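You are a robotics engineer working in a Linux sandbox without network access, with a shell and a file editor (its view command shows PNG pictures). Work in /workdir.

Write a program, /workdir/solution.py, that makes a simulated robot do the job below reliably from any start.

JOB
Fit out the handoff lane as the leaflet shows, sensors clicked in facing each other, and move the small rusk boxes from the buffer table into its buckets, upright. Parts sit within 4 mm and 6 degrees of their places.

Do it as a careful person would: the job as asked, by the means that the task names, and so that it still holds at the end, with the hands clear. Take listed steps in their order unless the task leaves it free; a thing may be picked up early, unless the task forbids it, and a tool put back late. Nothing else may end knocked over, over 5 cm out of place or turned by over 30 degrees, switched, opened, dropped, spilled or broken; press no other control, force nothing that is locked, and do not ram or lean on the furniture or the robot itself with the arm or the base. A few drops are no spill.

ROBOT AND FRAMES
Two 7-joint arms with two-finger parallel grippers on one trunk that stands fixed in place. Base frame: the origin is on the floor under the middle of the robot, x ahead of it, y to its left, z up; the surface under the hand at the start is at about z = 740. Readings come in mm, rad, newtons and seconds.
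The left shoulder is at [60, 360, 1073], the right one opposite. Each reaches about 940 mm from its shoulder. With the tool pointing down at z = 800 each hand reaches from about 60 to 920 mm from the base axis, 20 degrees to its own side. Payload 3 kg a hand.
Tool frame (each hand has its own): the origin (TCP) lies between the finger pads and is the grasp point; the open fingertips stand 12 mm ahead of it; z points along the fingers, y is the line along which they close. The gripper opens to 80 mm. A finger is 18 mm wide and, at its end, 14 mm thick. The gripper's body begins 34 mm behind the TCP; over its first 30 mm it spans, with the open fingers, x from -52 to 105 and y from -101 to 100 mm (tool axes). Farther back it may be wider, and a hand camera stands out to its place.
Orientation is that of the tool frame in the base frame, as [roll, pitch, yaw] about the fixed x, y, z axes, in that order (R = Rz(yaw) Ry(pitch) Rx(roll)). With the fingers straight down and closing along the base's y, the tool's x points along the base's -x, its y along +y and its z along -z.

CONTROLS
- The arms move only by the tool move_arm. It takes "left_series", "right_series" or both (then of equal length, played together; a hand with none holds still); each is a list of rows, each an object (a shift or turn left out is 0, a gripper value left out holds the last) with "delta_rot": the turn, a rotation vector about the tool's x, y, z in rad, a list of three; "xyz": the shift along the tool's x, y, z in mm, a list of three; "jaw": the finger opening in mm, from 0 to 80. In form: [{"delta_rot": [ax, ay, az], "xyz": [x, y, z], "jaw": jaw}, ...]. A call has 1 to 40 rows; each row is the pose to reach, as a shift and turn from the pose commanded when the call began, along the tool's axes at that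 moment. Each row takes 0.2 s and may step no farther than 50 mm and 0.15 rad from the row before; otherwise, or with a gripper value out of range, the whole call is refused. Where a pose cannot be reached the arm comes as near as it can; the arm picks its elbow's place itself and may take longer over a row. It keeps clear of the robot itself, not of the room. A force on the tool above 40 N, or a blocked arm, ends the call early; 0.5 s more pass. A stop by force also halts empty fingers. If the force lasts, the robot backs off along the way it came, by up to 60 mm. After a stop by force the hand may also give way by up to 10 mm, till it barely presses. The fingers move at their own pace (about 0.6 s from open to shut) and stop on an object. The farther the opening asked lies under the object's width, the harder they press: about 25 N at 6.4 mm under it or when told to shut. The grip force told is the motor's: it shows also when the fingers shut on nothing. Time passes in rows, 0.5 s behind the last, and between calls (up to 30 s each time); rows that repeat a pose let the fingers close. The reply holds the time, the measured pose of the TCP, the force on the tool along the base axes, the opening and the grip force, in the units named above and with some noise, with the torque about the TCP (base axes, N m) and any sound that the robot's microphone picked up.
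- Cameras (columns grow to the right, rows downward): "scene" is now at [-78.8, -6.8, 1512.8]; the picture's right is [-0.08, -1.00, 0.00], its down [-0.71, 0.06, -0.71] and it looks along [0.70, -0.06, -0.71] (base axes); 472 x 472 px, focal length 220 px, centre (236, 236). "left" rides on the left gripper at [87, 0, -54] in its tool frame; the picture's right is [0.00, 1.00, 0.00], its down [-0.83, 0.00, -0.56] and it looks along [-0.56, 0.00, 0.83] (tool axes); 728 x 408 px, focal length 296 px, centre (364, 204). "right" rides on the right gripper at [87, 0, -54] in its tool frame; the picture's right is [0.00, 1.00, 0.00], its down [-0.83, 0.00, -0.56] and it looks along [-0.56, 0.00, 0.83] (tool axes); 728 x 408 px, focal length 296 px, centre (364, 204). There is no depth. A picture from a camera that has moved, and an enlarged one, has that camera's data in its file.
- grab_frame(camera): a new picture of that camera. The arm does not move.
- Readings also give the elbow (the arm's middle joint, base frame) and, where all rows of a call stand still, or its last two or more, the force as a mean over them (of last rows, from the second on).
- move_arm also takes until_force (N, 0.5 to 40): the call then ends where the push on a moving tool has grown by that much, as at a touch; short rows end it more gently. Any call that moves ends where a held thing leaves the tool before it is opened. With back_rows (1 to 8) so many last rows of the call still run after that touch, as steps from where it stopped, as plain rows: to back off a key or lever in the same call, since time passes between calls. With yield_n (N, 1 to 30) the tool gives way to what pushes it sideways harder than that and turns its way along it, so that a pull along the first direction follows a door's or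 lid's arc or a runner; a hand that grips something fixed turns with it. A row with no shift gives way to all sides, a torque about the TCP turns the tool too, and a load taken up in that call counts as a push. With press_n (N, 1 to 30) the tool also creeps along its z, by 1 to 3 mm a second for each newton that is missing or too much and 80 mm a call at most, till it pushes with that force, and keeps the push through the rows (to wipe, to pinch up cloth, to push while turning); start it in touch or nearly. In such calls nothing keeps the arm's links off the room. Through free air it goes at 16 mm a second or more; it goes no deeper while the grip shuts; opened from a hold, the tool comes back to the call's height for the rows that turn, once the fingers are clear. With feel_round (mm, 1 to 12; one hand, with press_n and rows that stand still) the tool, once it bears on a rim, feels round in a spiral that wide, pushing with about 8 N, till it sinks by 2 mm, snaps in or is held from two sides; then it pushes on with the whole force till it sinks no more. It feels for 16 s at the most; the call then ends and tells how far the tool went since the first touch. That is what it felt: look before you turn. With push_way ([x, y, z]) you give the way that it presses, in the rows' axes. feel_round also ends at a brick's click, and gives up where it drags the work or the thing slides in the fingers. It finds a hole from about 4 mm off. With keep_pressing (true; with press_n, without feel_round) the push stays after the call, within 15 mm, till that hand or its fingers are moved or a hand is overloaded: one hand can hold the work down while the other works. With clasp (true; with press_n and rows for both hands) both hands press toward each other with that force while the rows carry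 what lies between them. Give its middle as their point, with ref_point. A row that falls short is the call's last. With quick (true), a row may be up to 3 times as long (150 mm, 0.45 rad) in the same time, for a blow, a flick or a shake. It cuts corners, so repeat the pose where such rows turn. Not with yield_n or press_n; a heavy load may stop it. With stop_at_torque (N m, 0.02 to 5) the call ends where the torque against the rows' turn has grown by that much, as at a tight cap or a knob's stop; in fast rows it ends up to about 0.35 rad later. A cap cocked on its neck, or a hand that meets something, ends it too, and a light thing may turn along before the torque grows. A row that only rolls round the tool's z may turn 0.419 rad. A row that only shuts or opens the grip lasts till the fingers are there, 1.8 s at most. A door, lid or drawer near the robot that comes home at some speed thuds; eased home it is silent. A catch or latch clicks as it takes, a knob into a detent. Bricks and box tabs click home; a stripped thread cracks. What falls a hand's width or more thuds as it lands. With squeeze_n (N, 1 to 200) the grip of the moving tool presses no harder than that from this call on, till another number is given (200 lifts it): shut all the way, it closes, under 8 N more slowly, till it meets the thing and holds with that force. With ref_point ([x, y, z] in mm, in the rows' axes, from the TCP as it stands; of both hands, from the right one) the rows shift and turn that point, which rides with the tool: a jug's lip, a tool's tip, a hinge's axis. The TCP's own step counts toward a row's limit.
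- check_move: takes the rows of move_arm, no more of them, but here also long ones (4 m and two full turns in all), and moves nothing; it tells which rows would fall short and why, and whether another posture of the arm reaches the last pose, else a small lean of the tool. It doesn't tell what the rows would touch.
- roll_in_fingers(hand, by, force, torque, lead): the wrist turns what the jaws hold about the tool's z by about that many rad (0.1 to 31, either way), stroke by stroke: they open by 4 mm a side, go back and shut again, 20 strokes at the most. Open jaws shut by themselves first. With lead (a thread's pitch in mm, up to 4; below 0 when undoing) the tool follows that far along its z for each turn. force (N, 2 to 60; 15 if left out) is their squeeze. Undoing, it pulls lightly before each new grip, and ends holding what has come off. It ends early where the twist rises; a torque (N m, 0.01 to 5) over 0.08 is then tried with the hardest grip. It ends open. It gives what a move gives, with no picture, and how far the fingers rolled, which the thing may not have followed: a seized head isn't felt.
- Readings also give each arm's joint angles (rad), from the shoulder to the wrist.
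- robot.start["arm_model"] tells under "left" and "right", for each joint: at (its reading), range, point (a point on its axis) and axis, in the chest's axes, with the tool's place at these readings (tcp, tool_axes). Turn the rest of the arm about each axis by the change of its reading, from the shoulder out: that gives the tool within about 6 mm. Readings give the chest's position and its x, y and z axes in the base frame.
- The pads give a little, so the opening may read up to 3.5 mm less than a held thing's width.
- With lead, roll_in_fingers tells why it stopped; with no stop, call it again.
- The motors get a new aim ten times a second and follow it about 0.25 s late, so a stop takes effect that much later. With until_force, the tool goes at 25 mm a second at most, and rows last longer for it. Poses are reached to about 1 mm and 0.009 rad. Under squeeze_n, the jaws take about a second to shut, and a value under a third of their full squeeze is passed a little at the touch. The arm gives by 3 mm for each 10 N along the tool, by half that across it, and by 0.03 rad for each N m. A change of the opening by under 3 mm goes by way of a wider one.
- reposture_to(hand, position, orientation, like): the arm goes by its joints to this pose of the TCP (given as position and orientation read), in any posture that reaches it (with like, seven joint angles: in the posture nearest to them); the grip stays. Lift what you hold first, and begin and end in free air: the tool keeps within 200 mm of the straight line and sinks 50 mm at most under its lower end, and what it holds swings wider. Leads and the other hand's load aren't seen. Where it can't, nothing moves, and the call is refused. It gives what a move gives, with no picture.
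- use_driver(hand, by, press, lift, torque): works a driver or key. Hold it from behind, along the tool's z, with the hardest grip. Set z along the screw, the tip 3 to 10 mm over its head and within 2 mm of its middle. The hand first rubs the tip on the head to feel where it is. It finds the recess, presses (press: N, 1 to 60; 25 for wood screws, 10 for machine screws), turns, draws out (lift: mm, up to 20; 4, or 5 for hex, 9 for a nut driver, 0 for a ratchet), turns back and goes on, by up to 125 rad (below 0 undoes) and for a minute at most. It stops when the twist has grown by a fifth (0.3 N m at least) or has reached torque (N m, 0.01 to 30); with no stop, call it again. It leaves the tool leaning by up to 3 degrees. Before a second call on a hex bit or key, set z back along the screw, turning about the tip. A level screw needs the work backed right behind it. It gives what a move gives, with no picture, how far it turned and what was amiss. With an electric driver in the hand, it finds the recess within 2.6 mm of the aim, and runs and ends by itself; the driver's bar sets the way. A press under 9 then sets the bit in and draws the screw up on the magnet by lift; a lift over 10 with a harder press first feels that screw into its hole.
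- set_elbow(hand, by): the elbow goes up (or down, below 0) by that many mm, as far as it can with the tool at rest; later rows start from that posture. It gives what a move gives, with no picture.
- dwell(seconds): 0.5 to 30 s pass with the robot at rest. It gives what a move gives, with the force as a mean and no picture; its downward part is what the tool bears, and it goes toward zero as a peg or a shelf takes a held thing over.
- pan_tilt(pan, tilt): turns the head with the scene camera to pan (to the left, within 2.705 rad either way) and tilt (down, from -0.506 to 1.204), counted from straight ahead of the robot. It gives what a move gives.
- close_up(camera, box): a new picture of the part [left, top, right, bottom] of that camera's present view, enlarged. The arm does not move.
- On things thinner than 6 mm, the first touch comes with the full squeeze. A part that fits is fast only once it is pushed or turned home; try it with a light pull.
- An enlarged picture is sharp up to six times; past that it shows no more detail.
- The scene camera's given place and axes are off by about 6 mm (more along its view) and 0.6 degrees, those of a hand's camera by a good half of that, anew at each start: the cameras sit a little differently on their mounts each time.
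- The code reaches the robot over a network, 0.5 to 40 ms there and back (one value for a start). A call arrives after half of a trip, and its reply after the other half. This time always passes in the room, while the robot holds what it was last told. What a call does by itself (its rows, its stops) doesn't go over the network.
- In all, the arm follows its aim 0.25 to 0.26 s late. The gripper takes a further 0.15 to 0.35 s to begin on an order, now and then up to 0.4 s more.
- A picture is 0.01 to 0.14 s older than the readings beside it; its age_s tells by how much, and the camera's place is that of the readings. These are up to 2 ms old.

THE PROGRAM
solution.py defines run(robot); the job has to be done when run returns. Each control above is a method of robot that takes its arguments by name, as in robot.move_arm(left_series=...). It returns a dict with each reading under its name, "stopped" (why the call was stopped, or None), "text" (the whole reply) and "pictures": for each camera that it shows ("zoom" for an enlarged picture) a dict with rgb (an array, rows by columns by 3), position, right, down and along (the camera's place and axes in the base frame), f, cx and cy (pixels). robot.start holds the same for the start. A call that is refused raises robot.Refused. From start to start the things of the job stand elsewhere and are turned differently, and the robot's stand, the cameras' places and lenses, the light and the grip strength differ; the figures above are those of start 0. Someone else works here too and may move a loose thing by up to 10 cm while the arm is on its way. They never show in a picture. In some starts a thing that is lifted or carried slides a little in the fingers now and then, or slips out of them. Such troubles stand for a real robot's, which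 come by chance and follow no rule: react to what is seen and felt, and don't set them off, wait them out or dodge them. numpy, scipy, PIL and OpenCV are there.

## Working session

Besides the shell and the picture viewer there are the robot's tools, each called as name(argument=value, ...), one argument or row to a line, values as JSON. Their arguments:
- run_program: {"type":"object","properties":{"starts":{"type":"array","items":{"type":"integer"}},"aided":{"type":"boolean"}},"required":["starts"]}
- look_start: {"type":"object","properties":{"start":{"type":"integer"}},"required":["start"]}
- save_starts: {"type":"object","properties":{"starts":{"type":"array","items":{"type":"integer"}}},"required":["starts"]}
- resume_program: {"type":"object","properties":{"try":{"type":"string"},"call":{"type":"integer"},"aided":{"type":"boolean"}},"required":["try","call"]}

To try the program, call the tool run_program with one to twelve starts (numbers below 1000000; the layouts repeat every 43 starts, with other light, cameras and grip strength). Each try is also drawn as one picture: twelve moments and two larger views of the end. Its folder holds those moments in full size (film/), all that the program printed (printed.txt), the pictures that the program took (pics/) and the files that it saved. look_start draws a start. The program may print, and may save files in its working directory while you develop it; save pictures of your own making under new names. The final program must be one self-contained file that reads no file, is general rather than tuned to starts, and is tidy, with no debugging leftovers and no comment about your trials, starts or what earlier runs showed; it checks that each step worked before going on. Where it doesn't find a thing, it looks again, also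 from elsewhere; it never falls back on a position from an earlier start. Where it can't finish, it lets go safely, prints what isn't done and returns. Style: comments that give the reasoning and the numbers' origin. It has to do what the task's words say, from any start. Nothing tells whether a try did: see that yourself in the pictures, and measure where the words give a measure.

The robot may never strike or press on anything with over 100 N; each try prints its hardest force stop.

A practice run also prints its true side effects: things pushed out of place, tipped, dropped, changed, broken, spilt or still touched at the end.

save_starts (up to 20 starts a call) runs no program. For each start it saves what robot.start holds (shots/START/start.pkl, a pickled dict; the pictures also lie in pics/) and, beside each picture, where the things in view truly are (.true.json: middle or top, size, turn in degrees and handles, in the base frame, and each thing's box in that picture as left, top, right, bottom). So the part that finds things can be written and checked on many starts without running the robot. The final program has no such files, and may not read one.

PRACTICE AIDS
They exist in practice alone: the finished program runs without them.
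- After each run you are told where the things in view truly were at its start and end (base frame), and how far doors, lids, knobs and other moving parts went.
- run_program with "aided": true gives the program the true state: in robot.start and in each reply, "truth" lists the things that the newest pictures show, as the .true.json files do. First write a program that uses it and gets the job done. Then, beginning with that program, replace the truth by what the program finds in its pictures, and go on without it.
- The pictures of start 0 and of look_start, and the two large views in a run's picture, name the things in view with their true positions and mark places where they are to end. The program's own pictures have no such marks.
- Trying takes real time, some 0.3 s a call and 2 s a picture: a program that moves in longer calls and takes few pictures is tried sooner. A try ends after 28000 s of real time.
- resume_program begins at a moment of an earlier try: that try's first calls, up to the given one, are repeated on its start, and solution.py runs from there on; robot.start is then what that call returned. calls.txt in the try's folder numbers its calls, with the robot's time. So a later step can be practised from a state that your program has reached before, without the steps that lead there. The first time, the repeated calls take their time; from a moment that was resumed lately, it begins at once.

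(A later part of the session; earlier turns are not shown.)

```bash
cd /workdir; for r in 308 523 525; do echo "=== $r"; grep -v -E " fit |trim|ELBOW|squeeze|until_force': 15" runs/036_start$r/trace.txt | cut -c1-200 | tail -42; done
```

```text
=== 308
[187] ?? search 146 -238 ['bucket']
     [202] examined bucket  [ 145.00 -238.00  756.00] [-0.00 -0.00  1.00]
    [202] ?? bucket at [ 145.00 -238.00  756.00] up [-0.00 -0.00  1.00]
[202] == bucket 4 right bucket from [ 145.00 -238.00  740.00] to [-117.00    0.00  780.00] cost 7.2 w 4 lean 23 [-10.00 -63.00  30.00]
     [206] {'until_force': 5.0} err [ 0.22 -0.34 -0.63] F [-0.10 -0.40 -0.30] jaw 27.6  
Setback: no free way for the right hand
No spare spot reached: no free way for the right hand
     [209] {'until_force': 5.0} err [  0.20   0.00  14.75] F [ 0.20  0.50  0.60] jaw 3.2 ['stopped in row 10 (right hand): touch'] z 739.9
[213] ?? search 146 -237 ['bucket']
     [228] examined bucket  [ 145.00 -237.00  756.00] [-0.00  0.00  1.00]
    [228] ?? bucket at [ 145.00 -237.00  756.00] up [-0.00  0.00  1.00]
[228] == bucket 4 right bucket from [ 145.00 -237.00  740.00] to [-117.00    0.00  780.00] cost 9.2 w 4 lean 23 [ 10.00  63.00  30.00]
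     [232] {'until_force': 5.0} err [-0.44  0.69 -0.59] F [ 0.30  0.40  0.20] jaw 28.0  
Setback: no free way for the right hand
No spare spot reached: no free way for the right hand
     [235] {'until_force': 5.0} err [-0.40  0.90 14.63] F [ 1.50  0.90  0.70] jaw 3.2 ['stopped in row 9 (right hand): touch'] z 740.1
[239] ?? search 146 -236 ['bucket']
     [254] examined bucket  [ 146.00 -237.00  756.00] [-0.00 -0.00  1.00]
    [254] ?? bucket at [ 146.00 -237.00  756.00] up [-0.00 -0.00  1.00]
[254] == bucket 4 right bucket from [ 146.00 -237.00  740.00] to [-117.00    0.00  780.00] cost 11.1 w 4 lean 23 [-10.00 -63.00  30.00]
     [258] {'until_force': 5.0} err [-0.04  0.25 -0.36] F [-0.70  0.10  0.00] jaw 27.6  
Setback: no free way for the right hand
No spare spot reached: no free way for the right hand
     [261] {'until_force': 5.0} err [  1.10   1.10  14.79] F [-1.40  0.20 -0.20] jaw 3.3 ['stopped in row 10 (right hand): touch'] z 740.0
[265] ?? search 147 -236 ['bucket']
     [280] examined bucket  [ 145.00 -237.00  756.00] [-0.00  0.00  1.00]
    [280] ?? bucket at [ 145.00 -237.00  756.00] up [-0.00  0.00  1.00]
[280] == bucket 4 right bucket from [ 145.00 -237.00  740.00] to [-117.00    0.00  780.00] cost 13.1 w 4 lean 23 [-10.00 -63.00  30.00]
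     [284] {'until_force': 5.0} err [-0.79  0.85 -1.20] F [ 0.10  0.20 -0.40] jaw 27.5  
Setback: no free way for the right hand
No spare spot reached: no free way for the right hand
     [287] {'until_force': 5.0} err [  1.20   1.00  14.73] F [ 0.50  1.20 -0.10] jaw 3.4 ['stopped in row 10 (right hand): touch'] z 740.2
[291] ?? search 146 -236 ['bucket']
     [306] examined bucket  [ 146.00 -236.00  757.00] [-0.00  0.00  1.00]
    [306] ?? bucket at [ 146.00 -236.00  757.00] up [-0.00  0.00  1.00]
[306] == bucket 4 right bucket from [ 146.00 -236.00  740.00] to [-117.00    0.00  780.00] cost 14.8 w 4 lean 23 [ 10.00  63.00  36.00]
     [310] {'until_force': 5.0} err [-0.34  0.45  0.99] F [-1.00 -0.20  0.10] jaw 27.6  
Setback: no free way for the right hand
No spare spot reached: no free way for the right hand
     [313] {'until_force': 5.0} err [ 0.20 -0.20 14.89] F [-0.70 -0.20 -0.20] jaw 3.1 ['stopped in row 9 (right hand): touch'] z 740.3
Not done: bucket 4, left rail, right rail, eye, reflector, right box of row 1, left box of row 1, middle box of row 1, right box of row 2, left box of row 2, middle box of row 2, right box of row 3, l
cpu 70 wall 552
=== 523
[191] ?? search 145 -236 ['bucket']
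     [206] examined bucket  [ 144.00 -237.00  757.00] [-0.01 -0.00  1.00]
    [206] ?? bucket at [ 144.00 -237.00  757.00] up [-0.01 -0.00  1.00]
[206] == bucket 4 right bucket from [ 145.00 -237.00  740.00] to [-117.00    0.00  780.00] cost 7.1 w 4 lean 23 [ 10.00  63.00  30.00]
     [210] {'until_force': 5.0} err [ 0.15 -0.40 -0.14] F [-0.70 -0.50  0.30] jaw 28.1  
Setback: no free way for the right hand
No spare spot reached: no free way for the right hand
     [213] {'until_force': 5.0} err [  0.70   0.70  14.02] F [ 0.00 -0.90  0.30] jaw 3.1 ['stopped in row 10 (right hand): touch'] z 739.5
[217] ?? search 145 -236 ['bucket']
     [232] examined bucket  [ 145.00 -236.00  756.00] [-0.01 -0.01  1.00]
    [232] ?? bucket at [ 145.00 -236.00  756.00] up [-0.01 -0.01  1.00]
[232] == bucket 4 right bucket from [ 146.00 -235.00  740.00] to [-117.00    0.00  780.00] cost 9.0 w 4 lean 23 [ 10.00  63.00  30.00]
     [236] {'until_force': 5.0} err [-0.88  0.64  0.23] F [ 0.20 -0.60  0.00] jaw 27.5  
Setback: no free way for the right hand
No spare spot reached: no free way for the right hand
     [239] {'until_force': 5.0} err [-0.30 -0.80 14.00] F [ 0.50 -0.30 -0.70] jaw 3.1 ['stopped in row 10 (right hand): touch'] z 739.2
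[243] ?? search 146 -236 ['bucket']
     [258] examined bucket  [ 146.00 -236.00  756.00] [-0.01  0.00  1.00]
    [258] ?? bucket at [ 146.00 -236.00  756.00] up [-0.01  0.00  1.00]
[258] == bucket 4 right bucket from [ 146.00 -236.00  740.00] to [-117.00    0.00  780.00] cost 11.0 w 4 lean 23 [-10.00 -63.00  30.00]
     [262] {'until_force': 5.0} err [-0.76  0.13 -0.03] F [-0.50 -0.50 -0.60] jaw 27.6  
Setback: no free way for the right hand
No spare spot reached: no free way for the right hand
     [265] {'until_force': 5.0} err [  0.50   0.00  14.13] F [ 0.80 -0.50 -0.20] jaw 3.1 ['stopped in row 10 (right hand): touch'] z 739.8
[269] ?? search 145 -236 ['bucket']
     [284] examined bucket  [ 146.00 -236.00  757.00] [-0.01  0.00  1.00]
    [284] ?? bucket at [ 146.00 -236.00  757.00] up [-0.01  0.00  1.00]
[284] == bucket 4 right bucket from [ 147.00 -236.00  740.00] to [-117.00    0.00  780.00] cost 13.0 w 4 lean 23 [ 10.00  63.00  30.00]
     [288] {'until_force': 5.0} err [-0.22 -0.25 -0.33] F [ 1.10 -0.20  0.90] jaw 28.0  
Setback: no free way for the right hand
No spare spot reached: no free way for the right hand
     [291] {'until_force': 5.0} err [  0.40   1.10  14.38] F [ 0.50 -0.60  0.00] jaw 3.2 ['stopped in row 9 (right hand): touch'] z 740.0
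[295] ?? search 146 -235 ['bucket']
     [310] examined bucket  [ 146.00 -235.00  757.00] [-0.01 -0.00  1.00]
    [310] ?? bucket at [ 146.00 -235.00  757.00] up [-0.01 -0.00  1.00]
[310] == bucket 4 right bucket from [ 147.00 -235.00  740.00] to [-117.00    0.00  780.00] cost 14.8 w 4 lean 23 [ 10.00  63.00  36.00]
     [314] {'until_force': 5.0} err [ 0.54  0.20 -0.12] F [-0.60 -0.10 -0.60] jaw 28.0  
Setback: no free way for the right hand
No spare spot reached: no free way for the right hand
     [317] {'until_force': 5.0} err [  0.60   0.20  14.56] F [-0.50 -0.50  0.50] jaw 3.2 ['stopped in row 10 (right hand): touch'] z 740.1
Not done: bucket 4, left rail, right rail, eye, reflector, right box of row 1, left box of row 1, middle box of row 1, right box of row 2, left box of row 2, middle box of row 2, right box of row 3, l
cpu 73 wall 576
=== 525
[123] == bucket 2 left bucket from [-176.00 -282.00  740.00] to [  39.00    0.00  780.00] cost 1.5 w 4 lean 0 [-27.00   5.00  27.00]
     [128] {'until_force': 5.0} err [-0.21 -0.94  0.90] F [-0.80  0.10  0.90] jaw 27.9  
[131] CHAOS drop bucket [ -82.00 -128.00  890.00]
Setback: the bucket has slipped out
[134] ?? search 14 -33 ['bucket']
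     [149] examined bucket  [109.00  -1.00 827.00] [ 0.71  0.00  0.71]
    [149] ?? bucket at [109.00  -1.00 827.00] up [ 0.71  0.00  0.71]
[149] == bucket 2 left bucket from [ 97.00  -1.00 815.00] to aside cost 6.1 w 37 lean 47 [ 29.00   5.00  16.00]
     [153] {'until_force': 5.0} err [ 0.01  0.22 -0.71] F [-0.10  0.50  0.10] jaw 61.5  
Setback: the fingers did not close on the bucket
[156] ?? search 112 0 ['bucket']
     [173] examined bucket  [107.00  -1.00 827.00] [-0.78 -0.00 -0.63]
    [173] ?? bucket at [107.00  -1.00 827.00] up [-0.78 -0.00 -0.63]
[173] == bucket 2 right bucket from [120.00  -1.00 838.00] to [-302.00   58.00  768.00] cost 18.1 w 33 lean 41 [-29.00 -25.00  16.00]
     [178] {'until_force': 5.0} err [ 1.46  0.68 -0.12] F [ 0.10  0.20  0.20] jaw 56.7  
Setback: the fingers did not close on the bucket
[181] ?? search 107 -1 ['bucket']
     [197] examined bucket  [  87.00    1.00  830.00] [ 0.41 -0.02 -0.91]
    [197] ?? bucket at [  87.00    1.00  830.00] up [ 0.41 -0.02 -0.91]
[197] == bucket 2 left bucket from [  80.00    1.00  845.00] to [-290.00   70.00  773.00] cost 23.9 w 57 lean 25 [ 0.00 51.00 -3.00]
     [203] {'until_force': 5.0} err [-0.88  1.32  2.04] F [ 1.00 -0.70 -0.30] jaw 73.3  
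Setback: the fingers did not close on the bucket
[206] ?? search 82 1 ['bucket']
     [222] examined bucket  [ 98.00  -0.00 842.00] [-0.80 -0.00 -0.60]
    [222] ?? bucket at [ 98.00  -0.00 842.00] up [-0.80 -0.00 -0.60]
[222] == bucket 2 right bucket from [111.00  -0.00 852.00] to [-302.00   58.00  768.00] cost 18.3 w 33 lean 39 [ 29.00   0.00  16.00]
     [227] {'until_force': 5.0} err [ 0.26  1.75  1.07] F [ 0.40  0.30 -0.20] jaw 57.1  
Setback: the fingers did not close on the bucket
[230] ?? search 98 -1 ['bucket']
     [246] examined bucket  [ 98.00  -1.00 842.00] [-0.80  0.00 -0.60]
    [246] ?? bucket at [ 98.00  -1.00 842.00] up [-0.80  0.00 -0.60]
[246] == bucket 2 right bucket from [111.00  -1.00 852.00] to [-302.00   58.00  768.00] cost 18.6 w 33 lean 42 [ 29.00  55.00  16.00]
     [250] {'until_force': 5.0} err [-0.88  0.69  1.38] F [-0.50  0.20  0.10] jaw 57.1  
Setback: the fingers did not close on the bucket
[253] ?? search 97 -1 ['bucket']
     [269] examined bucket  [  91.00    0.00  824.00] [-0.31  0.01  0.95]
    [269] ?? bucket at [  91.00    0.00  824.00] up [-0.31  0.01  0.95]
[269] == bucket 2 left bucket from [  96.00    0.00  809.00] to [  39.00    0.00  780.00] cost 3.8 w 4 lean 19 [-27.00   5.00  30.00]
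     [274] {'until_force': 5.0} err [ 0.79  0.07  0.04] F [-0.90  0.50 -0.10] jaw 23.8  
Setback: the fingers did not close on the bucket
Not done: bucket 2, bucket 3, bucket 4, left rail, right rail, eye, reflector, right box of row 1, left box of row 1, middle box of row 1, right box of row 2, left box of row 2, middle box of row 2, r
cpu 96 wall 571
```

```bash
cd /workdir && grep -n -m1 -B12 -A6 "passed its limit" runs/036_start435/trace.txt | cut -c1-260; for r in runs/036_*; do echo "$r: $(grep -c CHAOS $r/trace.txt) drops; $(grep -E 'Setback' $r/trace.txt | grep -v slipped | cut -c10-60 | sort | uniq -c | tr -s ' ' | tr '\n' '|')"; done
```

```text
191-     [423] fit hand rail ev 0.49 [-9.69  0.03 -6.69] [ 0.60 -5.17 -1.34]
192-     [424] trim 0 [ 0.00 -0.46 -0.30] [ 1.31 -1.47  1.34]
193-     [425] {'until_force': 10.0} err [  0.00   0.00  18.10] F [-1.00 -0.40  1.10] jaw 15.9 ['stopped in row 7 (left hand): touch'] z 831.1
194-     [426] {'press_n': 10.0, 'feel_round': 3} err [-0.10 -3.10 -0.90] F [ 1.30 -0.20  6.80] jaw 15.9 ['the left tool went since the first touch: [-0.4, -3.0, -0.5]'] z 830.2
195-     [427] {'until_force': 20.0} err [-0.70  0.90 -4.29] F [-0.50 -0.80 -0.80] jaw 15.9  z 834.4
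196-     [430] fit hand rail ev 0.73 [ 0.23 -0.03 -0.51] [-0.30  4.48  0.39]
197-     [430] fit hand rail ev 0.45 [-15.01   0.03  -8.57] [ -0.13 -17.32   0.43]
198-     [432] trim 1 [ 0.45  0.47  0.37] [ 2.10 -4.96 -1.75]
199-     [433] {'until_force': 10.0} err [ 0.20 -1.30 18.17] F [ 0.10  0.20  0.70] jaw 15.9 ['stopped in row 7 (left hand): touch'] z 831.2
200-     [434] {'press_n': 10.0, 'feel_round': 3} err [-1.30 -1.00 -0.90] F [ 1.20 -1.40  6.60] jaw 15.9 ['the left tool went since the first touch: [-1.0, -1.9, -0.6]'] z 830.3
201-     [435] {'until_force': 20.0} err [-0.90 -0.50 -3.90] F [ 0.00 -1.00 -1.20] jaw 15.9  z 835.5
202-Setback: the rail does not go in
203:     [439] {'until_force': 5.0} err [  1.40   0.40  17.86] F [ 0.10 -0.30 -0.90] jaw 15.9 ['stops so far: 1, the hardest at 40 N', 'stopped in row 29 (left hand): the force on the tool passed its limit at 40 N (the readings are from after the stop); the co
204-     [440] {} err [ 0.00  0.00  0.00] F [-0.40 -0.60 -1.30] jaw 21.8 ['stops so far: 1, the hardest at 40 N'] 
205-     [441] {'until_force': 15.0} err [-0.01 -0.29  0.00] F [ 0.50 -0.10  0.60] jaw 21.8 ['stops so far: 1, the hardest at 40 N'] 
206-     [442] {} err [-0.35  1.25  0.00] F [ 0.30 -0.20  1.10] jaw 21.8 ['stops so far: 1, the hardest at 40 N'] 
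207-     [443] {} err [ 0.00  0.00  0.00] F [-0.70  0.70 -0.20] jaw 80.0 ['stops so far: 1, the hardest at 40 N'] 
208-[443] ?? search -289 69 ['rail']
209-     [444] {} err [-0.50 -0.90 -0.50] F [ 0.00 -0.30 -0.10] jaw 80.0 ['stops so far: 1, the hardest at 40 N'] 
runs/036_start263: 6 drops;  2 a part is not where it was| 1 the eye is not where it was let go| 1 the right arm fell short (stopped in row 6 (right h| 1 the right arm fell short (stopped in row 9 (right h|
runs/036_start308: 1 drops;  6 no free way for the right hand|
runs/036_start349: 7 drops;  1 the left arm fell short (None)| 1 the left arm fell short (stopped in row 1 (left han| 1 the right arm fell short (stopped in row 1 (right h|
runs/036_start435: 7 drops;  1 no free way for the left hand| 1 the eye is not in the fingers as it was| 1 the rail does not go in| 1 the rail is not in the fingers as it was|
runs/036_start516: 6 drops;  1 the right arm fell short (stopped in row 1 (right h|
runs/036_start517: 5 drops; 
runs/036_start518: 8 drops;  1 a part is not where it was| 1 the blue box does not go in| 1 the left arm fell short (stopped in row 8 (left han|
runs/036_start522: 9 drops;  1 a part is not where it was|
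runs/036_start523: 1 drops;  6 no free way for the right hand|
runs/036_start525: 2 drops;  6 the fingers did not close on the bucket|
runs/036_start526: 9 drops; 
runs/036_start527: 8 drops;  2 a part is not where it was| 3 the left arm fell short (None)| 1 the right arm fell short (stopped in row 1 (right h| 1 the right arm fell short (stopped in row 2 (right h|
```

```bash
cd /workdir && wc -l src/*.py && ls dev && ls runs | tail -30
```

```text
  154 src/a_geometry.py
  249 src/b_models.py
  365 src/c_vision.py
  219 src/d_arm.py
  158 src/e_cell.py
  283 src/f_survey.py
  233 src/g_plan.py
  209 src/h_handle.py
   91 src/i_job.py
 1961 total
ba0.py
base.py
build.py
case_017_start0.pkl
case_017_start10.pkl
case_017_start11.pkl
case_017_start2.pkl
case_017_start3.pkl
case_017_start4.pkl
case_017_start5.pkl
case_017_start6.pkl
case_017_start7.pkl
case_017_start8.pkl
case_017_start9.pkl
chaos.py
ed.py
fits.py
geo.py
load.py
m1.py
m10.py
m11.py
m12.py
m13.py
m14.py
m15.py
m16.py
m17.py
m18.py
m2.py
m3.py
m4.py
m5.py
m6.py
m7.py
m8.py
m9.py
mont.py
off.py
pick.py
rec.py
show.py
sol.py
t1.py
t10.py
t11.py
t12.py
t13.py
t14.py
t15.py
t16.py
t17.py
t18.py
t19.py
t2.py
t20.py
t3.py
t4.py
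t5.py
t6.py
t7.py
t8.py
t9.py
tex.py
tr.sh
tum.py
txt.py
wb.py
x1.py
x2.py
x3.py
x4.py
x5.py
030_start176
030_start177
031_start218
031_start219
031_start266
031_start303
031_start304
031_start312
031_start352
031_start389
031_start397
031_start473
031_start474
031_start480
032_start474
033_start474
034_start474
035_start180
036_start263
036_start308
036_start349
036_start435
036_start516
036_start517
036_start518
036_start522
036_start523
036_start525
036_start526
036_start527
```

```bash
cd /workdir && cat src/a_geometry.py src/b_models.py src/e_cell.py
```

```text
"""Fits out the handoff lane as its leaflet shows and fills the buckets with rusk boxes.

The program finds the lane, calibrates both hand cameras on it, reads the leaflet and
maps the loose parts. Then it fills the places one by one in the leaflet's order: it plans
a grip that is free at both ends, looks at the part just before taking it, measures it
in the fingers, sets it down under a force guard and checks it in a picture.

Lengths are in mm and angles in rad. Poses are 4 x 4 matrices (or stacks of them) in the
lane frame: its origin is on the floor under the middle of the belt's studs, x points to
the machine, y to the left and z up.
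"""
import itertools
from collections import Counter, namedtuple

import cv2
import numpy as np
from numpy.linalg import inv, norm
from scipy.spatial.transform import Rotation

# --------------------------------------------------------------------------- geometry

X, Y, Z = np.eye(3)
CORNERS = np.array(list(itertools.product((-1.0, 1.0), repeat=3)))
COMPASS = np.array([(np.cos(turn), np.sin(turn), 0) for turn in np.arange(12) * np.pi / 6])


def pose(position=(0, 0, 0), turn=(0, 0, 0)):
    """The pose with this position and rotation vector; either may be a stack."""
    position, turn = np.broadcast_arrays(np.array(position, float), np.array(turn, float))
    poses = np.zeros(position.shape[:-1] + (4, 4))
    matrices = Rotation.from_rotvec(turn.reshape(-1, 3).copy()).as_matrix()
    poses[..., :3, :3] = matrices.reshape(position.shape + (3,))
    poses[..., :3, 3] = position
    poses[..., 3, 3] = 1
    return poses


def raised(frame, by):
    return pose(np.multiply.outer(by, Z)) @ frame


def turn_of(poses):
    """The rotation vector of a pose, or those of a stack."""
    return Rotation.from_matrix(poses[..., :3, :3].copy()).as_rotvec()


def apply(frames, points):
    """Points given in a frame, or in each of a stack, as seen from outside it."""
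    origins = frames[..., None, :3, 3] if frames.ndim > 2 else frames[:3, 3]
    return np.asarray(points, float) @ frames[..., :3, :3].swapaxes(-1, -2) + origins


def unit(vectors):
    return vectors / np.maximum(norm(vectors, axis=-1, keepdims=True), 1e-9)


def dot(a, b):
    return np.sum(a * b, axis=-1)


def wrapped(angle, middle=0.0):
    return (angle - middle + np.pi) % (2 * np.pi) - np.pi + middle


def ramp(value, zero, one):
    """Rises from 0 at `zero` to 1 at `one`; these may come in either order."""
    return np.clip((value - zero) / (one - zero), 0, 1)


def around(x, y, reach):
    """A square area, as (x from, to, y from, to)."""
    return x - reach, x + reach, y - reach, y + reach


def within(point, area):
    return area[0] < point[0] < area[1] and area[2] < point[1] < area[3]


class Solids:
    """A set of cuboids, given by their poses and half sizes."""

    def __init__(self, poses, halves):
        self.poses = np.reshape(poses, (-1, 4, 4))
        self.halves = np.reshape(halves, (-1, 3))

    @classmethod
    def spanning(cls, *spans):
        """Cuboids along the axes, each as (x from, to, y from, to, z from, to)."""
        spans = np.array(spans, float).reshape(-1, 3, 2)
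        return cls(pose(spans.mean(2)), np.ptp(spans, axis=2) / 2)

    def __add__(self, other):
        return Solids(np.vstack([self.poses, other.poses]), np.vstack([self.halves, other.halves]))

    def moved(self, frames):
        """A copy of the set at each of these poses."""
        frames = np.reshape(frames, (-1, 1, 4, 4))
        return Solids(frames @ self.poses, np.tile(self.halves, (len(frames), 1)))

    def corners(self):
        return apply(self.poses, CORNERS * self.halves[:, None])

    def bounds(self):
        reach = dot(abs(self.poses[:, :3, :3]), self.halves[:, None])
        return self.poses[:, :3, 3] - reach, self.poses[:, :3, 3] + reach

    def ending(self, low, high):
        """Those cuboids whose tops lie between these heights."""
        tops = self.bounds()[1][:, 2]
        chosen = (tops > low) & (tops < high)
        return Solids(self.poses[chosen], self.halves[chosen])

    def gaps(self, other, far):
        """Each cuboid's distance from the other set, up to `far`; overlaps count below 0.

        It is the widest gap along the 15 separating axes, so it never overstates.
        """
        (low, high), (other_low, other_high) = self.bounds(), other.bounds()
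        near = np.ones((len(low), len(other_low)), bool)
        for k in range(3):
            near &= low[:, k, None] < other_high[:, k] + far
            near &= high[:, k, None] > other_low[:, k] - far
        i, j = np.nonzero(near)
        back = self.poses[i, :3, :3].swapaxes(1, 2)
        theirs = (back @ other.poses[j, :3, :3]).swapaxes(1, 2)
        offset = back @ (other.poses[j, :3, 3] - self.poses[i, :3, 3])[..., None]
        ours = np.broadcast_to(np.eye(3), theirs.shape)
        crossed = np.cross(ours[:, :, None], theirs[:, None]).reshape(-1, 9, 3)
        crossed[dot(crossed, crossed) < 1e-6] = X
        axes = np.concatenate([ours, theirs, unit(crossed)], axis=1)
        apart = (abs(axes @ offset) - abs(axes) @ self.halves[i, :, None]
                 - abs(axes @ theirs.swapaxes(1, 2)) @ other.halves[j, :, None])
        gaps = np.full(len(low), float(far))
        np.minimum.at(gaps, i, apart.max(axis=(1, 2)))
        return gaps

    def gaps_at(self, frames, other, far=25):
        """The whole set's distance from the other one at each of these poses."""
        gaps = self.moved(frames).gaps(other, far)
        return gaps.reshape(np.shape(frames)[:-2] + (len(self.poses),)).min(-1)

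    def hide(self, eye, points, grow=0.0):
        """Which points the cuboids, grown by so much all round, hide from the eye."""
        axes = self.poses[:, :3, :3]
        start = (eye - self.poses[:, None, :3, 3]) @ axes
        rays = (points - eye) @ axes + 1e-9
        halves = self.halves[:, None] + grow
        first, second = (-halves - start) / rays, (halves - start) / rays
        enter, leave = np.minimum(first, second).max(2), np.maximum(first, second).min(2)
        return ((enter < leave) & (enter < 1) & (leave > 0)).any(0)


NOTHING = Solids(np.zeros((0, 4, 4)), np.zeros((0, 3)))
POINT = Solids(pose(), (0, 0, 0))


# ------------------------------------------------------------- the cell and its parts
# The sizes were measured in calibrated hand-camera pictures. The lane, the machine, the
# sensor holder and the buffer table are built onto one bench; the leaflet stands loose.

BENCH, BELT = 740.0, 780.0            # heights; the buffer table is level with the belt
ROWS = (117.0, 39.0, -39.0, -117.0)   # x of the pairs of studs, from the machine end on
RAIL_Y, RAIL_Z = 87.0, 814.0          # the rails lie on the shoulders of four posts
SOCKET_X, SOCKET_Y, SOCKET_Z = -117.0, 122.0, 820.0
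TENON = 13.0                          # by so much a sensor's foot goes into its socket
BENCH_AREA = (-445, 400, -695, 695)
BUFFER_AREA = (-161, 161, 182, 438)
LANE_AREA = (-160, 160, -100, 100)
HOLDER_AREA, HOLDER_FLOOR = (145, 185, -460, -360), 745.0   # a sensor may stand in one of its slots
BUCKET_FLOOR, WALL = 11.0, 3.5        # the thickness of a bucket's floor and walls
BOX_PITCH = 41.0                      # from box to box in a bucket

STUDS = [(x, y) for x in ROWS for y in (40, -40)]
POSTS = [(x, y) for x in (90, -90) for y in (RAIL_Y, -RAIL_Y)]
SOCKETS = [(SOCKET_X, y) for y in (SOCKET_Y, -SOCKET_Y)]


def column(x, y, half_x, half_y, bottom, top):
    return x - half_x, x + half_x, y - half_y, y + half_y, bottom, top


# The machine is taken 5 mm ample, as the hands pass along it at full speed.
MACHINE = Solids.spanning((161, 500, -165, 165, BENCH, 1016), (185, 500, -125, 125, 1016, 1150))
FIXTURES = MACHINE + Solids.spanning(
    (*BENCH_AREA, 600, BENCH), (*LANE_AREA, BENCH, BELT), (*BUFFER_AREA, BENCH, BELT),
    # the sensor holder, in three blocks with its two slots between them
    *(column(165, y, 20, half, BENCH, 757) for y, half in ((-367, 7), (-410, 24), (-453, 7))),
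    *(column(*at, 3.5, 3.5, BELT, 788) for at in STUDS),
    *(column(*at, 7, 7, BELT, RAIL_Z) for at in POSTS),
    *(column(*at, 3, 3, RAIL_Z, 832) for at in POSTS),
    *(column(*at, 17, 14, BENCH, SOCKET_Z - TENON) for at in SOCKETS),
    *(column(x, y + wall, 17, 4.3, BENCH, SOCKET_Z) for x, y in SOCKETS for wall in (9.7, -9.7)))

# The hand behind the fingers, in the tool frame.
PALM = Solids.spanning(
    (-19, 19, -102, 102, -64, -34), (-32, 32, -104, 104, -110, -64),   # gripper body
    (-52, -29, -16, 16, -79, -43),                                     # its plug
    (-46, 46, -46, 46, -300, -107), (-30, 30, -90, 0, -150, -110),     # wrist
    (19, 85, -8, 8, -100, -68),                                        # camera stalk
) + Solids.spanning((-13, 13, -13, 13, -13, 13)).moved(pose((93, 0, -65.5), Y * -0.6))
CAMERA = pose((86.7, 0, -53.7), Y * -0.5971) @ pose(turn=Z * np.pi / 2)  # as designed
PAD_HALF, PAD_TIP, PAD_HEEL = 9.0, 12.0, -5.0
OPEN = 80.0     # the widest opening
OPENING = 6.0   # the least by which the fingers open wider than a part, to pass it


def fingers(jaw):
    """Both fingers at this opening: 14 mm thick at the tip, slanting out to 26 mm."""
    tiers = ((PAD_HALF, 16.5, 4, PAD_TIP), (10, 21, -8, 4), (10.5, 26, -34, -8))
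    return Solids.spanning(*(
        column(0, side * (jaw + thick) / 2, half, thick / 2, back, front)
        for half, thick, back, front in tiers for side in (1, -1)))


def hand(jaw):
    return PALM + fingers(jaw)


def line(start, end, spacing=5.0):
    """Samples of a straight edge, as pairs of point and direction; corners are left out."""
    start, along = np.array(start, float), np.subtract(end, start)
    count = int(np.clip(norm(along) / spacing, 3, 30))
    points = start + along * (np.arange(count)[:, None] + 0.7) / (count + 0.4)
    return np.stack([points, np.tile(unit(along), (count, 1))], axis=1)


def ring(x, y, z, radius, count=12):
    """Samples of a level circle."""
    turns = pose(turn=np.outer(np.arange(count) * 2 * np.pi / count, Z))
    return np.stack([turns[:, :3, 0] * radius + (x, y, z), turns[:, :3, 1]], axis=1)


def outline(span, spacing=5.0):
    """Samples of the edges of a cuboid, or of a rectangle where the span is flat."""
    corners = sorted(set(itertools.product(*np.reshape(span, (3, 2)))))
    return np.vstack([line(a, b, spacing) for a, b in itertools.combinations(corners, 2)
                      if np.count_nonzero(np.subtract(a, b)) == 1])


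def surface(span, count=4):
    """A grid of points on each face of a cuboid, or on a rectangle where the span is flat."""
    span = np.reshape(span, (3, 2)).astype(float)
    inner = [np.linspace(low, high, 2 * count + 1)[1::2] for low, high in span]
    points = [point for k in range(3) if np.all(np.delete(np.ptp(span, axis=1), k) > 0)
              for point in itertools.product(*inner[:k], span[k], *inner[k + 1:])]
    return np.unique(points, axis=0)


# The lane's edges: the sockets' rims and mouths are sharp; the belt's sides and slat joints
# are only good to half a millimetre.
SOCKET_EDGES = np.vstack([outline(column(*at, *halves, SOCKET_Z, SOCKET_Z), 2)
                          for at in SOCKETS for halves in ((17, 14), (8.5, 5.4))])
LANE_EDGES = np.vstack([SOCKET_EDGES] + [line((-150, y, BELT), (150, y, BELT)) for y in (69, -69)]
                       + [line((x, -65, BELT), (x, 65, BELT), 14) for x in range(-130, 131, 26)])

# The leaflet leans back by 30 degrees. Its frame lies on the bench under the middle of its
# last panel, FROM ABOVE, which shows the finished lane at a scale of 0.316.
SHEET = pose(turn=Y * np.radians(30))   # the print is this frame's plane x = 0
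SHEET_EDGES = np.vstack(
    [outline((0, 0, -59.7, 361.3, 5, 306))]
    + [line((0, y, 14), (0, y, 275)) for y in np.linspace(-49.7, 352.3, 5)]
    + [line((0, -49.7, z), (0, 352.3, z)) for z in (14, 144.5, 275)])
STAND = Solids.spanning((0, 60, -65, 365, 0, 312)).moved(SHEET)


def on_plan(xs, ys):
    """Where the leaflet's plan shows these points of the lane, in the leaflet's frame."""
    return apply(SHEET, [(0, 0.316 * y, 71 + 0.316 * x) for x in xs for y in ys])


class Kind:
    """A kind of part. Its frame has the origin under its middle as it stands upright.

    core: the span of its main cuboid; spans: its whole shape, if that is more
    faces: (axis, span, cost) for each slab that the pads can take between them
    patches: (colour, span) of what is painted or printed on it
    marks: points of which one must show when it is held, to fix its place in the hand
    alike: the axes about which half a turn leaves it looking the same
    rounding: the radius of its core's edges
    """

    def __init__(self, name, colour, core, faces, spans=None, edges=(), patches=(), marks=None,
                 alike=(Z,), rounding=0.0):
        self.name, self.colour = name, colour
        self.core = Solids.spanning(core)
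        self.middle = self.core.poses[0, :3, 3]
        self.solids = Solids.spanning(*(spans or [core]))
        own = outline(core, 3 if rounding > 1 else 5)
        self.edges = np.vstack([own, *edges])
        self.radii = rounding * (np.arange(len(self.edges)) < len(own))
        self.patches = [(colour, core), *patches]
        self.paint = {shade: [surface(span, 6) for other, span in self.patches if other == shade]
                      for shade, _ in self.patches}
        self.marks = np.array(marks or [self.middle], float)
        # Half turns about its middle: those that change nothing, and those that only its
        # details tell apart.
        self.twins, self.flips = (
            pose(self.middle, np.pi * np.array([0 * X, *axes])) @ pose(-self.middle)
            for axes in (alike, (X, Y, Z)[:4 // (len(alike) + 1) - 1]))
        self.grips, self.widths, self.costs = map(
            np.concatenate, zip(*(self.grips_on(*face) for face in faces)))
        # How it rests on each of its sides, with its middle over the origin; upright first.
        sides = pose(turn=np.pi / 2 * np.array([0 * X, X, -X, Y, -Y, 2 * X])) @ pose(-self.middle)
        self.rests = [raised(side, -self.solids.moved(side).corners()[..., 2].min())
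                      for side in sides]

    def edges_from(self, eye, among):
        """Where the chosen edges show from this point. A rounded edge shows where the line of
        sight grazes it, less the bit that is lost in shade, or else along its middle."""
        points, along, radii = self.edges[among, 0], self.edges[among, 1], self.radii[among, None]
        outward = np.sign(points - self.middle) * (1 - abs(along))
        across = unit(np.cross(along, points - eye))
        side = dot(across, outward)[:, None]
        bulge = np.where(abs(side) >= 1, 0.87 * np.sign(side) * across, unit(outward))
        return np.stack([points + radii * (bulge - outward), along], axis=1)

    def shifted_grips(self, back=0.0, skew=0.0, axis=Z):
        """Its grips drawn back along the fingers and turned askew, and their widths."""
        widths = (self.widths + 2 * PAD_HALF * abs(np.sin(skew))) / np.cos(skew)
        return self.grips @ pose(-back * Z, skew * axis), widths

    def grips_on(self, axis, span, cost):
        """Tool poses that hold this slab, with its width and what speaks against each.

        They come from a grid of points on its face, closer together near the borders, and of
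        directions in its plane.
        """
        span = np.reshape(span, (3, 2)).astype(float)
        middle, halves = span.mean(1), np.ptp(span, axis=1) / 2
        inward = np.array([-3, 0, 3, 6, 10, 14, 19, 40, 60, 80, 95, 110])
        ticks = [half - inward[inward < half - 2] for half in halves]
        ticks = [np.unique(np.r_[0, tick, -tick]) for tick in ticks]
        ticks[axis] = [0]
        points = middle + np.array(list(itertools.product(*ticks)))
        level = pose(turn=np.multiply([(Z, -Z), (0 * Z, 2 * Z), (X, -X)][axis], np.pi / 2))
        leans = pose(turn=np.outer(np.radians(np.arange(0, 360, 7.5)), Y))
        tools = (pose(points)[:, None, None] @ level[:, None] @ leans).reshape(-1, 4, 4)

        pads = apply(tools, surface((-PAD_HALF, PAD_HALF, 0, 0, PAD_HEEL, PAD_TIP), 5))
        depth = np.delete(halves - abs(pads - middle), axis, axis=2).min(2)
        cover = (depth > 0).mean(1)
        cameras = tools @ CAMERA
        in_camera = apply(inv(cameras), self.marks)
        facing = (cameras[:, None, 2, 3] - self.marks[:, 2]) * (self.marks - self.middle)[:, 2] >= 0
        # The picture reaches 1.23 and 0.69 focal lengths from its centre; a tenth is margin.
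        framed = (abs(in_camera[..., :2]) < in_camera[..., 2:] * (1.1, 0.6)).all(2)
        # Nearer to the part than some 25 mm the camera shows nothing sharp.
        in_sight = (facing & framed).any(1) & (POINT.gaps_at(cameras, self.solids, 30) > 27)
        usable = (cover > 0.45) & in_sight
        usable[usable] = hand(2 * halves[axis] + OPENING).gaps_at(tools[usable], self.solids, 3) > 2
        # A pad well inside the face forgives a slide; a grip over the middle does not sag.
        lever = norm((tools[:, :3, 3] - self.middle)[:, :2], axis=1)
        costs = cost + 2 * (1 - cover) + 1.5 * ramp(depth.mean(1), 14, 0) + lever / 40
        return tools[usable], np.full(usable.sum(), 2 * halves[axis]), costs[usable]


def box_kind(colour):
    """Bold print tells which way is up: the name on the lid (the bottom is blank), the name
    high on the front and back, and the barcode low on the sides."""
    core = (-24, 24, -20, 20, 0, 75)
    prints = [(-8, 8, -14, 14, 75, 75), *((x, x, -14, 14, 53, 60) for x in core[:2]),
              *((-20, 20, y, y, 11, 21) for y in core[2:4])]
    return Kind(colour + " box", colour, core, [(0, core, 0), (1, core, 0), (2, core, 3)],
                patches=[("print", span) for span in prints], rounding=0.6)


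def bucket_kind():
    """Its walls are chamfered over their top 3 mm; two holes take the studs."""
    core = (-28.5, 28.5, -65, 65, 0, 33)
    sides = [column(x, 0, WALL / 2, 65, BUCKET_FLOOR, 33) for x in (26.75, -26.75)]
    ends = [column(0, y, 28.5, WALL / 2, BUCKET_FLOOR, 33) for y in (63.25, -63.25)]
    faces = [(0, core, 0), *((0, side, 0) for side in sides), *((1, end, 0) for end in ends),
             *((2, column(x, 0, 8, 65, 0, 33), 2) for x in (24, -24))]   # from bottom to rim
    edges = [outline(column(0, 0, 25, 61.5, z, z)) for z in (30, BUCKET_FLOOR)]
    edges += [ring(0, y, z, 4.25) for y in (40, -40) for z in (0, BUCKET_FLOOR)]
    return Kind("bucket", "grey", core, faces, [core[:5] + (BUCKET_FLOOR,)] + sides + ends, edges)


def rail_kind():
    core = (-130, 130, -8, 8, 0, 20)
    holes = [(x, 0, z) for x in (90, -90) for z in (0, 20)]   # they go right through
    return Kind("rail", "green", core, [(1, core, 0), (2, core, 0)],
                edges=[ring(*hole, 3.5, 20) for hole in holes],
                marks=holes + [(130, 0, 10), (-130, 0, 10)], alike=(X, Y, Z))


def sensor_kind(name, colour, core, front, patches, edges):
    """A sensor looks along its x; `front` is its lens or plate, and it stands on a tenon."""
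    tenon = (-5, 5, -8, 8, 0, TENON)
    thickened = (core[0], front[1], *core[2:])
    faces = [(1, core, 0), (0, thickened, 1.5), (2, (-8, 8, -10, 10, 0, core[5]), 3)]
    return Kind(name, colour, core, faces, [core, front, tenon],
                [outline(tenon[:4] + (0.5, TENON), 2), *edges], patches, alike=(), rounding=1.8)


BOXES = {colour: box_kind(colour) for colour in ("red", "yellow", "blue")}
BUCKET, RAIL = bucket_kind(), rail_kind()
LAMP, PLATE = (1, 9, -9, 9, 57.8, 57.8), (7.9, 7.9, -15, 15, 24, 60)
EYE = sensor_kind("eye", "black", (-10, 10, -15, 15, TENON, 57), (10, 11.5, -9, 9, 33, 52),
                  [("red", LAMP), ("red", (11.5, 11.5, -6, 6, 36, 48))],
                  [outline(LAMP, 2), ring(0, 42.4, 11.5, 9.3, 20)[..., [2, 0, 1]]])
REFLECTOR = sensor_kind("reflector", "orange", (-7, 7, -18, 18, TENON, 63), (7,) + PLATE[1:],
                        [("grey", PLATE)], [outline(PLATE, 2)])


# ------------------------------------------------------------ getting about and looking

TRAVEL_GAP = 14.0     # kept from everything while travelling; the arm tracks to about 3 mm
CAMERA_TILT = 0.597   # between the hand camera's axis and the fingers
# Someone may have moved any loose part, so the hands travel above the tallest that can be
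# there; while one is unaccounted for, above a box standing in a bucket.
LOOSE_ROOM = Solids.spanning((*BENCH_AREA, 0, BENCH + 63), (*BUFFER_AREA, 0, BELT + 75))
LOST_ROOM = Solids.spanning((*BENCH_AREA, 0, BELT + 85))


def clear_height(body, at, obstacles, gap, least=0.0):
    """By how much a body must be raised from a pose to pass so far over what stands on the
    bench. The machine and the leaflet, which end above 1005, are passed by the side."""
    heights = least + np.arange(0, 240, 2.0)
    clear = body.gaps_at(raised(at, heights), obstacles.ending(0, 1005), gap + 1) > gap
    return heights[clear.argmax()]


class Part:
    def __init__(self, kind):
        self.kind = kind
        # Where it was last known to be; at first, the middle of where such parts are laid out.
        self.pose = pose((0, 320 if kind in BOXES.values() else -320, BENCH))
        self.lost = True
        self.in_hand = None   # its pose in the tool frame while it is held
        self.place = None     # the place that it fills
        self.tried = []       # the tool poses with which it was reached for

    @property
    def solids(self):
        return self.kind.solids.moved(self.pose)

    @property
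    def middle(self):
        return apply(self.pose, self.kind.middle)

    @property
    def loose(self):
        return not self.lost and not self.place and self.in_hand is None


class Cell:
    """The two arms and what is known of the bench: moving without touching, and looking."""

    def __init__(self, robot):
        self.robot = robot
        readings = dict(robot.start)
        self.left, self.right = Arm(robot, "left", readings), Arm(robot, "right", readings)
        self.arms = [self.left, self.right]
        self.places, self.parts = [], []
        self.parked = set()
        self.searches = 0
        # Until the leaflet is measured, all the room behind the loose parts counts as taken.
        self.stand = Solids.spanning((0, 200, -300, 450, 0, 312)).moved(
            pose((190, -533, BENCH)) @ SHEET)

    def known(self, *but):
        """The fixtures and all parts that lie in known places."""
        resting = [part for part in self.parts if not part.lost and part.in_hand is None]
        return sum((part.solids for part in resting if part not in but), FIXTURES + self.stand)

    def obstacles(self):
        unsure = not self.parts or any(part.lost for part in self.parts)
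        return self.known() + (LOST_ROOM if unsure else LOOSE_ROOM)

    def hover(self, body, tool, least=0.0):
        """The lowest pose above this one, by `least` or more, from which a body can travel."""
        return raised(tool, clear_height(body, tool, self.obstacles(), TRAVEL_GAP, least))

    def route(self, arm, goal, body):
        """Waypoints of a free way to a tool pose, or None; low ways come first."""
        def via(tool, back, upright):
            """The pose drawn back by this share of the way to the lane's end; if it is to be
            upright too, it is turned a part of the way from the wrist's stops."""
            tool = pose(X * back * min(0, -120 - tool[0, 3])) @ tool
            return aimed(tool[:3, 3], 0.6 * arm.coordinates(tool)[3]) if upright else tool

        def free(waypoints):
            tools = np.vstack([start[None]] + [arm.path(a, b, 12) for a, b in
                                               zip([start] + waypoints, waypoints)])
            if np.isinf(arm.strain(tools[1:], ease=0.4)).any():
                return False
            # The ends may be tighter than TRAVEL_GAP; the gap must open on leaving them.
            gaps = body.gaps_at(tools, obstacles, TRAVEL_GAP)
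            steps = norm(np.diff(tools[:, :2, 3], axis=0), axis=1) + 100 * norm(
                np.diff(tools[:, :3, 0], axis=0), axis=1)
            opening = 0.15 * np.r_[0, np.cumsum(steps)]
            need = np.minimum(gaps[0] + opening, max(gaps[-1], 0) + opening[-1] - opening)
            return np.all(gaps > np.minimum(need, TRAVEL_GAP) - 1)

        start, obstacles = self.hover(body, arm.tool), self.obstacles()
        rise = [start] if start[2, 3] > arm.tool[2, 3] + 3 else []
        if free([goal]):
            return rise + [goal]
        detours = (0, False), (1, False), (1, True), (0.3, True), (0, True)
        for detour, lift in itertools.product(detours, (0, 20, 45, 75, 110, 160)):
            height = max(start[2, 3], goal[2, 3]) + lift
            up, over = (raised(tool, height - tool[2, 3]) for tool in (start, goal))
            waypoints = [up, via(up, *detour), via(over, *detour), over, goal]
            waypoints = [b for a, b in zip([start] + waypoints, waypoints)
                         if abs(a - b).max() > 1e-3]
            if waypoints and free(waypoints):
                return rise * (waypoints[0] is not up) + waypoints
        return None

    def steer(self, arm, goal, jaw=None):
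        """Takes a hand, with what it holds, round the obstacles to a pose. Its fingers narrow
        to `jaw` before it sets out, or widen to it when it is there."""
        if jaw and jaw < arm.jaw - 2:
            arm.grip(jaw)
        waypoints = self.route(arm, goal, arm.body())
        if waypoints is None:
            raise Trouble("no free way for the %s hand" % arm.side)
        for waypoint in waypoints:
            arm.move(waypoint, settle=2 * (waypoint is waypoints[-1]))
        if jaw and jaw > arm.jaw + 2:
            arm.grip(jaw)

    def park(self, arm):
        if arm not in self.parked:
            self.steer(arm, inv(arm.lane) @ arm.waiting)
            self.parked.add(arm)

    def travel(self, arm, goal, jaw=None):
        """Takes a hand to a pose, after the other one has made way.

        Left to itself the elbow drifts aside, and the shoulder may then flip over and run into
        its stop. So the elbow is put upright first; after a flip, or a move that fell short, the
        arm takes a fresh posture where there is room to swing.
        """
        self.park(self.left if arm is self.right else self.right)
        if 0.5 < arm.twist < np.pi / 2:
            arm.raise_elbow()
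        if arm.twist > 1.2 or arm.hindered:
            self.park(arm)
            arm.unwind()
        self.parked.discard(arm)
        self.steer(arm, goal, jaw)

    def look(self, target, distance, heading=0.0, slope=0.3, arms=None):
        """Brings a camera to look at the target, as near as can be to the wished distance,
        heading and slope (from straight down). Returns its arm."""
        turns, slopes, scales = np.array(list(itertools.product(
            np.linspace(-2, 2, 17), np.linspace(0, 0.75, 6), (1, 1.25, 1.6, 2.2)))).T
        tools = aimed(target, heading + turns, CAMERA_TILT - slope - slopes)
        tools[:, :3, 3] -= tools[:, :3, :3] @ CAMERA[:3, 3]
        tools[:, :3, 3] -= (tools @ CAMERA)[:, :3, 2] * distance * scales[:, None]
        costs = abs(turns) + 2 * slopes + 2 * (scales - 1)
        costs[hand(OPEN).gaps_at(tools, self.obstacles()) < 20] = np.inf
        arms = arms or self.arms
        costs = costs + [arm.strain(tools, ease=1.5) + (arm in self.parked) for arm in arms]
        if np.isinf(costs.min()):
            raise Trouble("no camera can get a view")
        which, index = np.unravel_index(costs.argmin(), costs.shape)
        self.travel(arms[which], tools[index], jaw=OPEN)
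        return arms[which]
```

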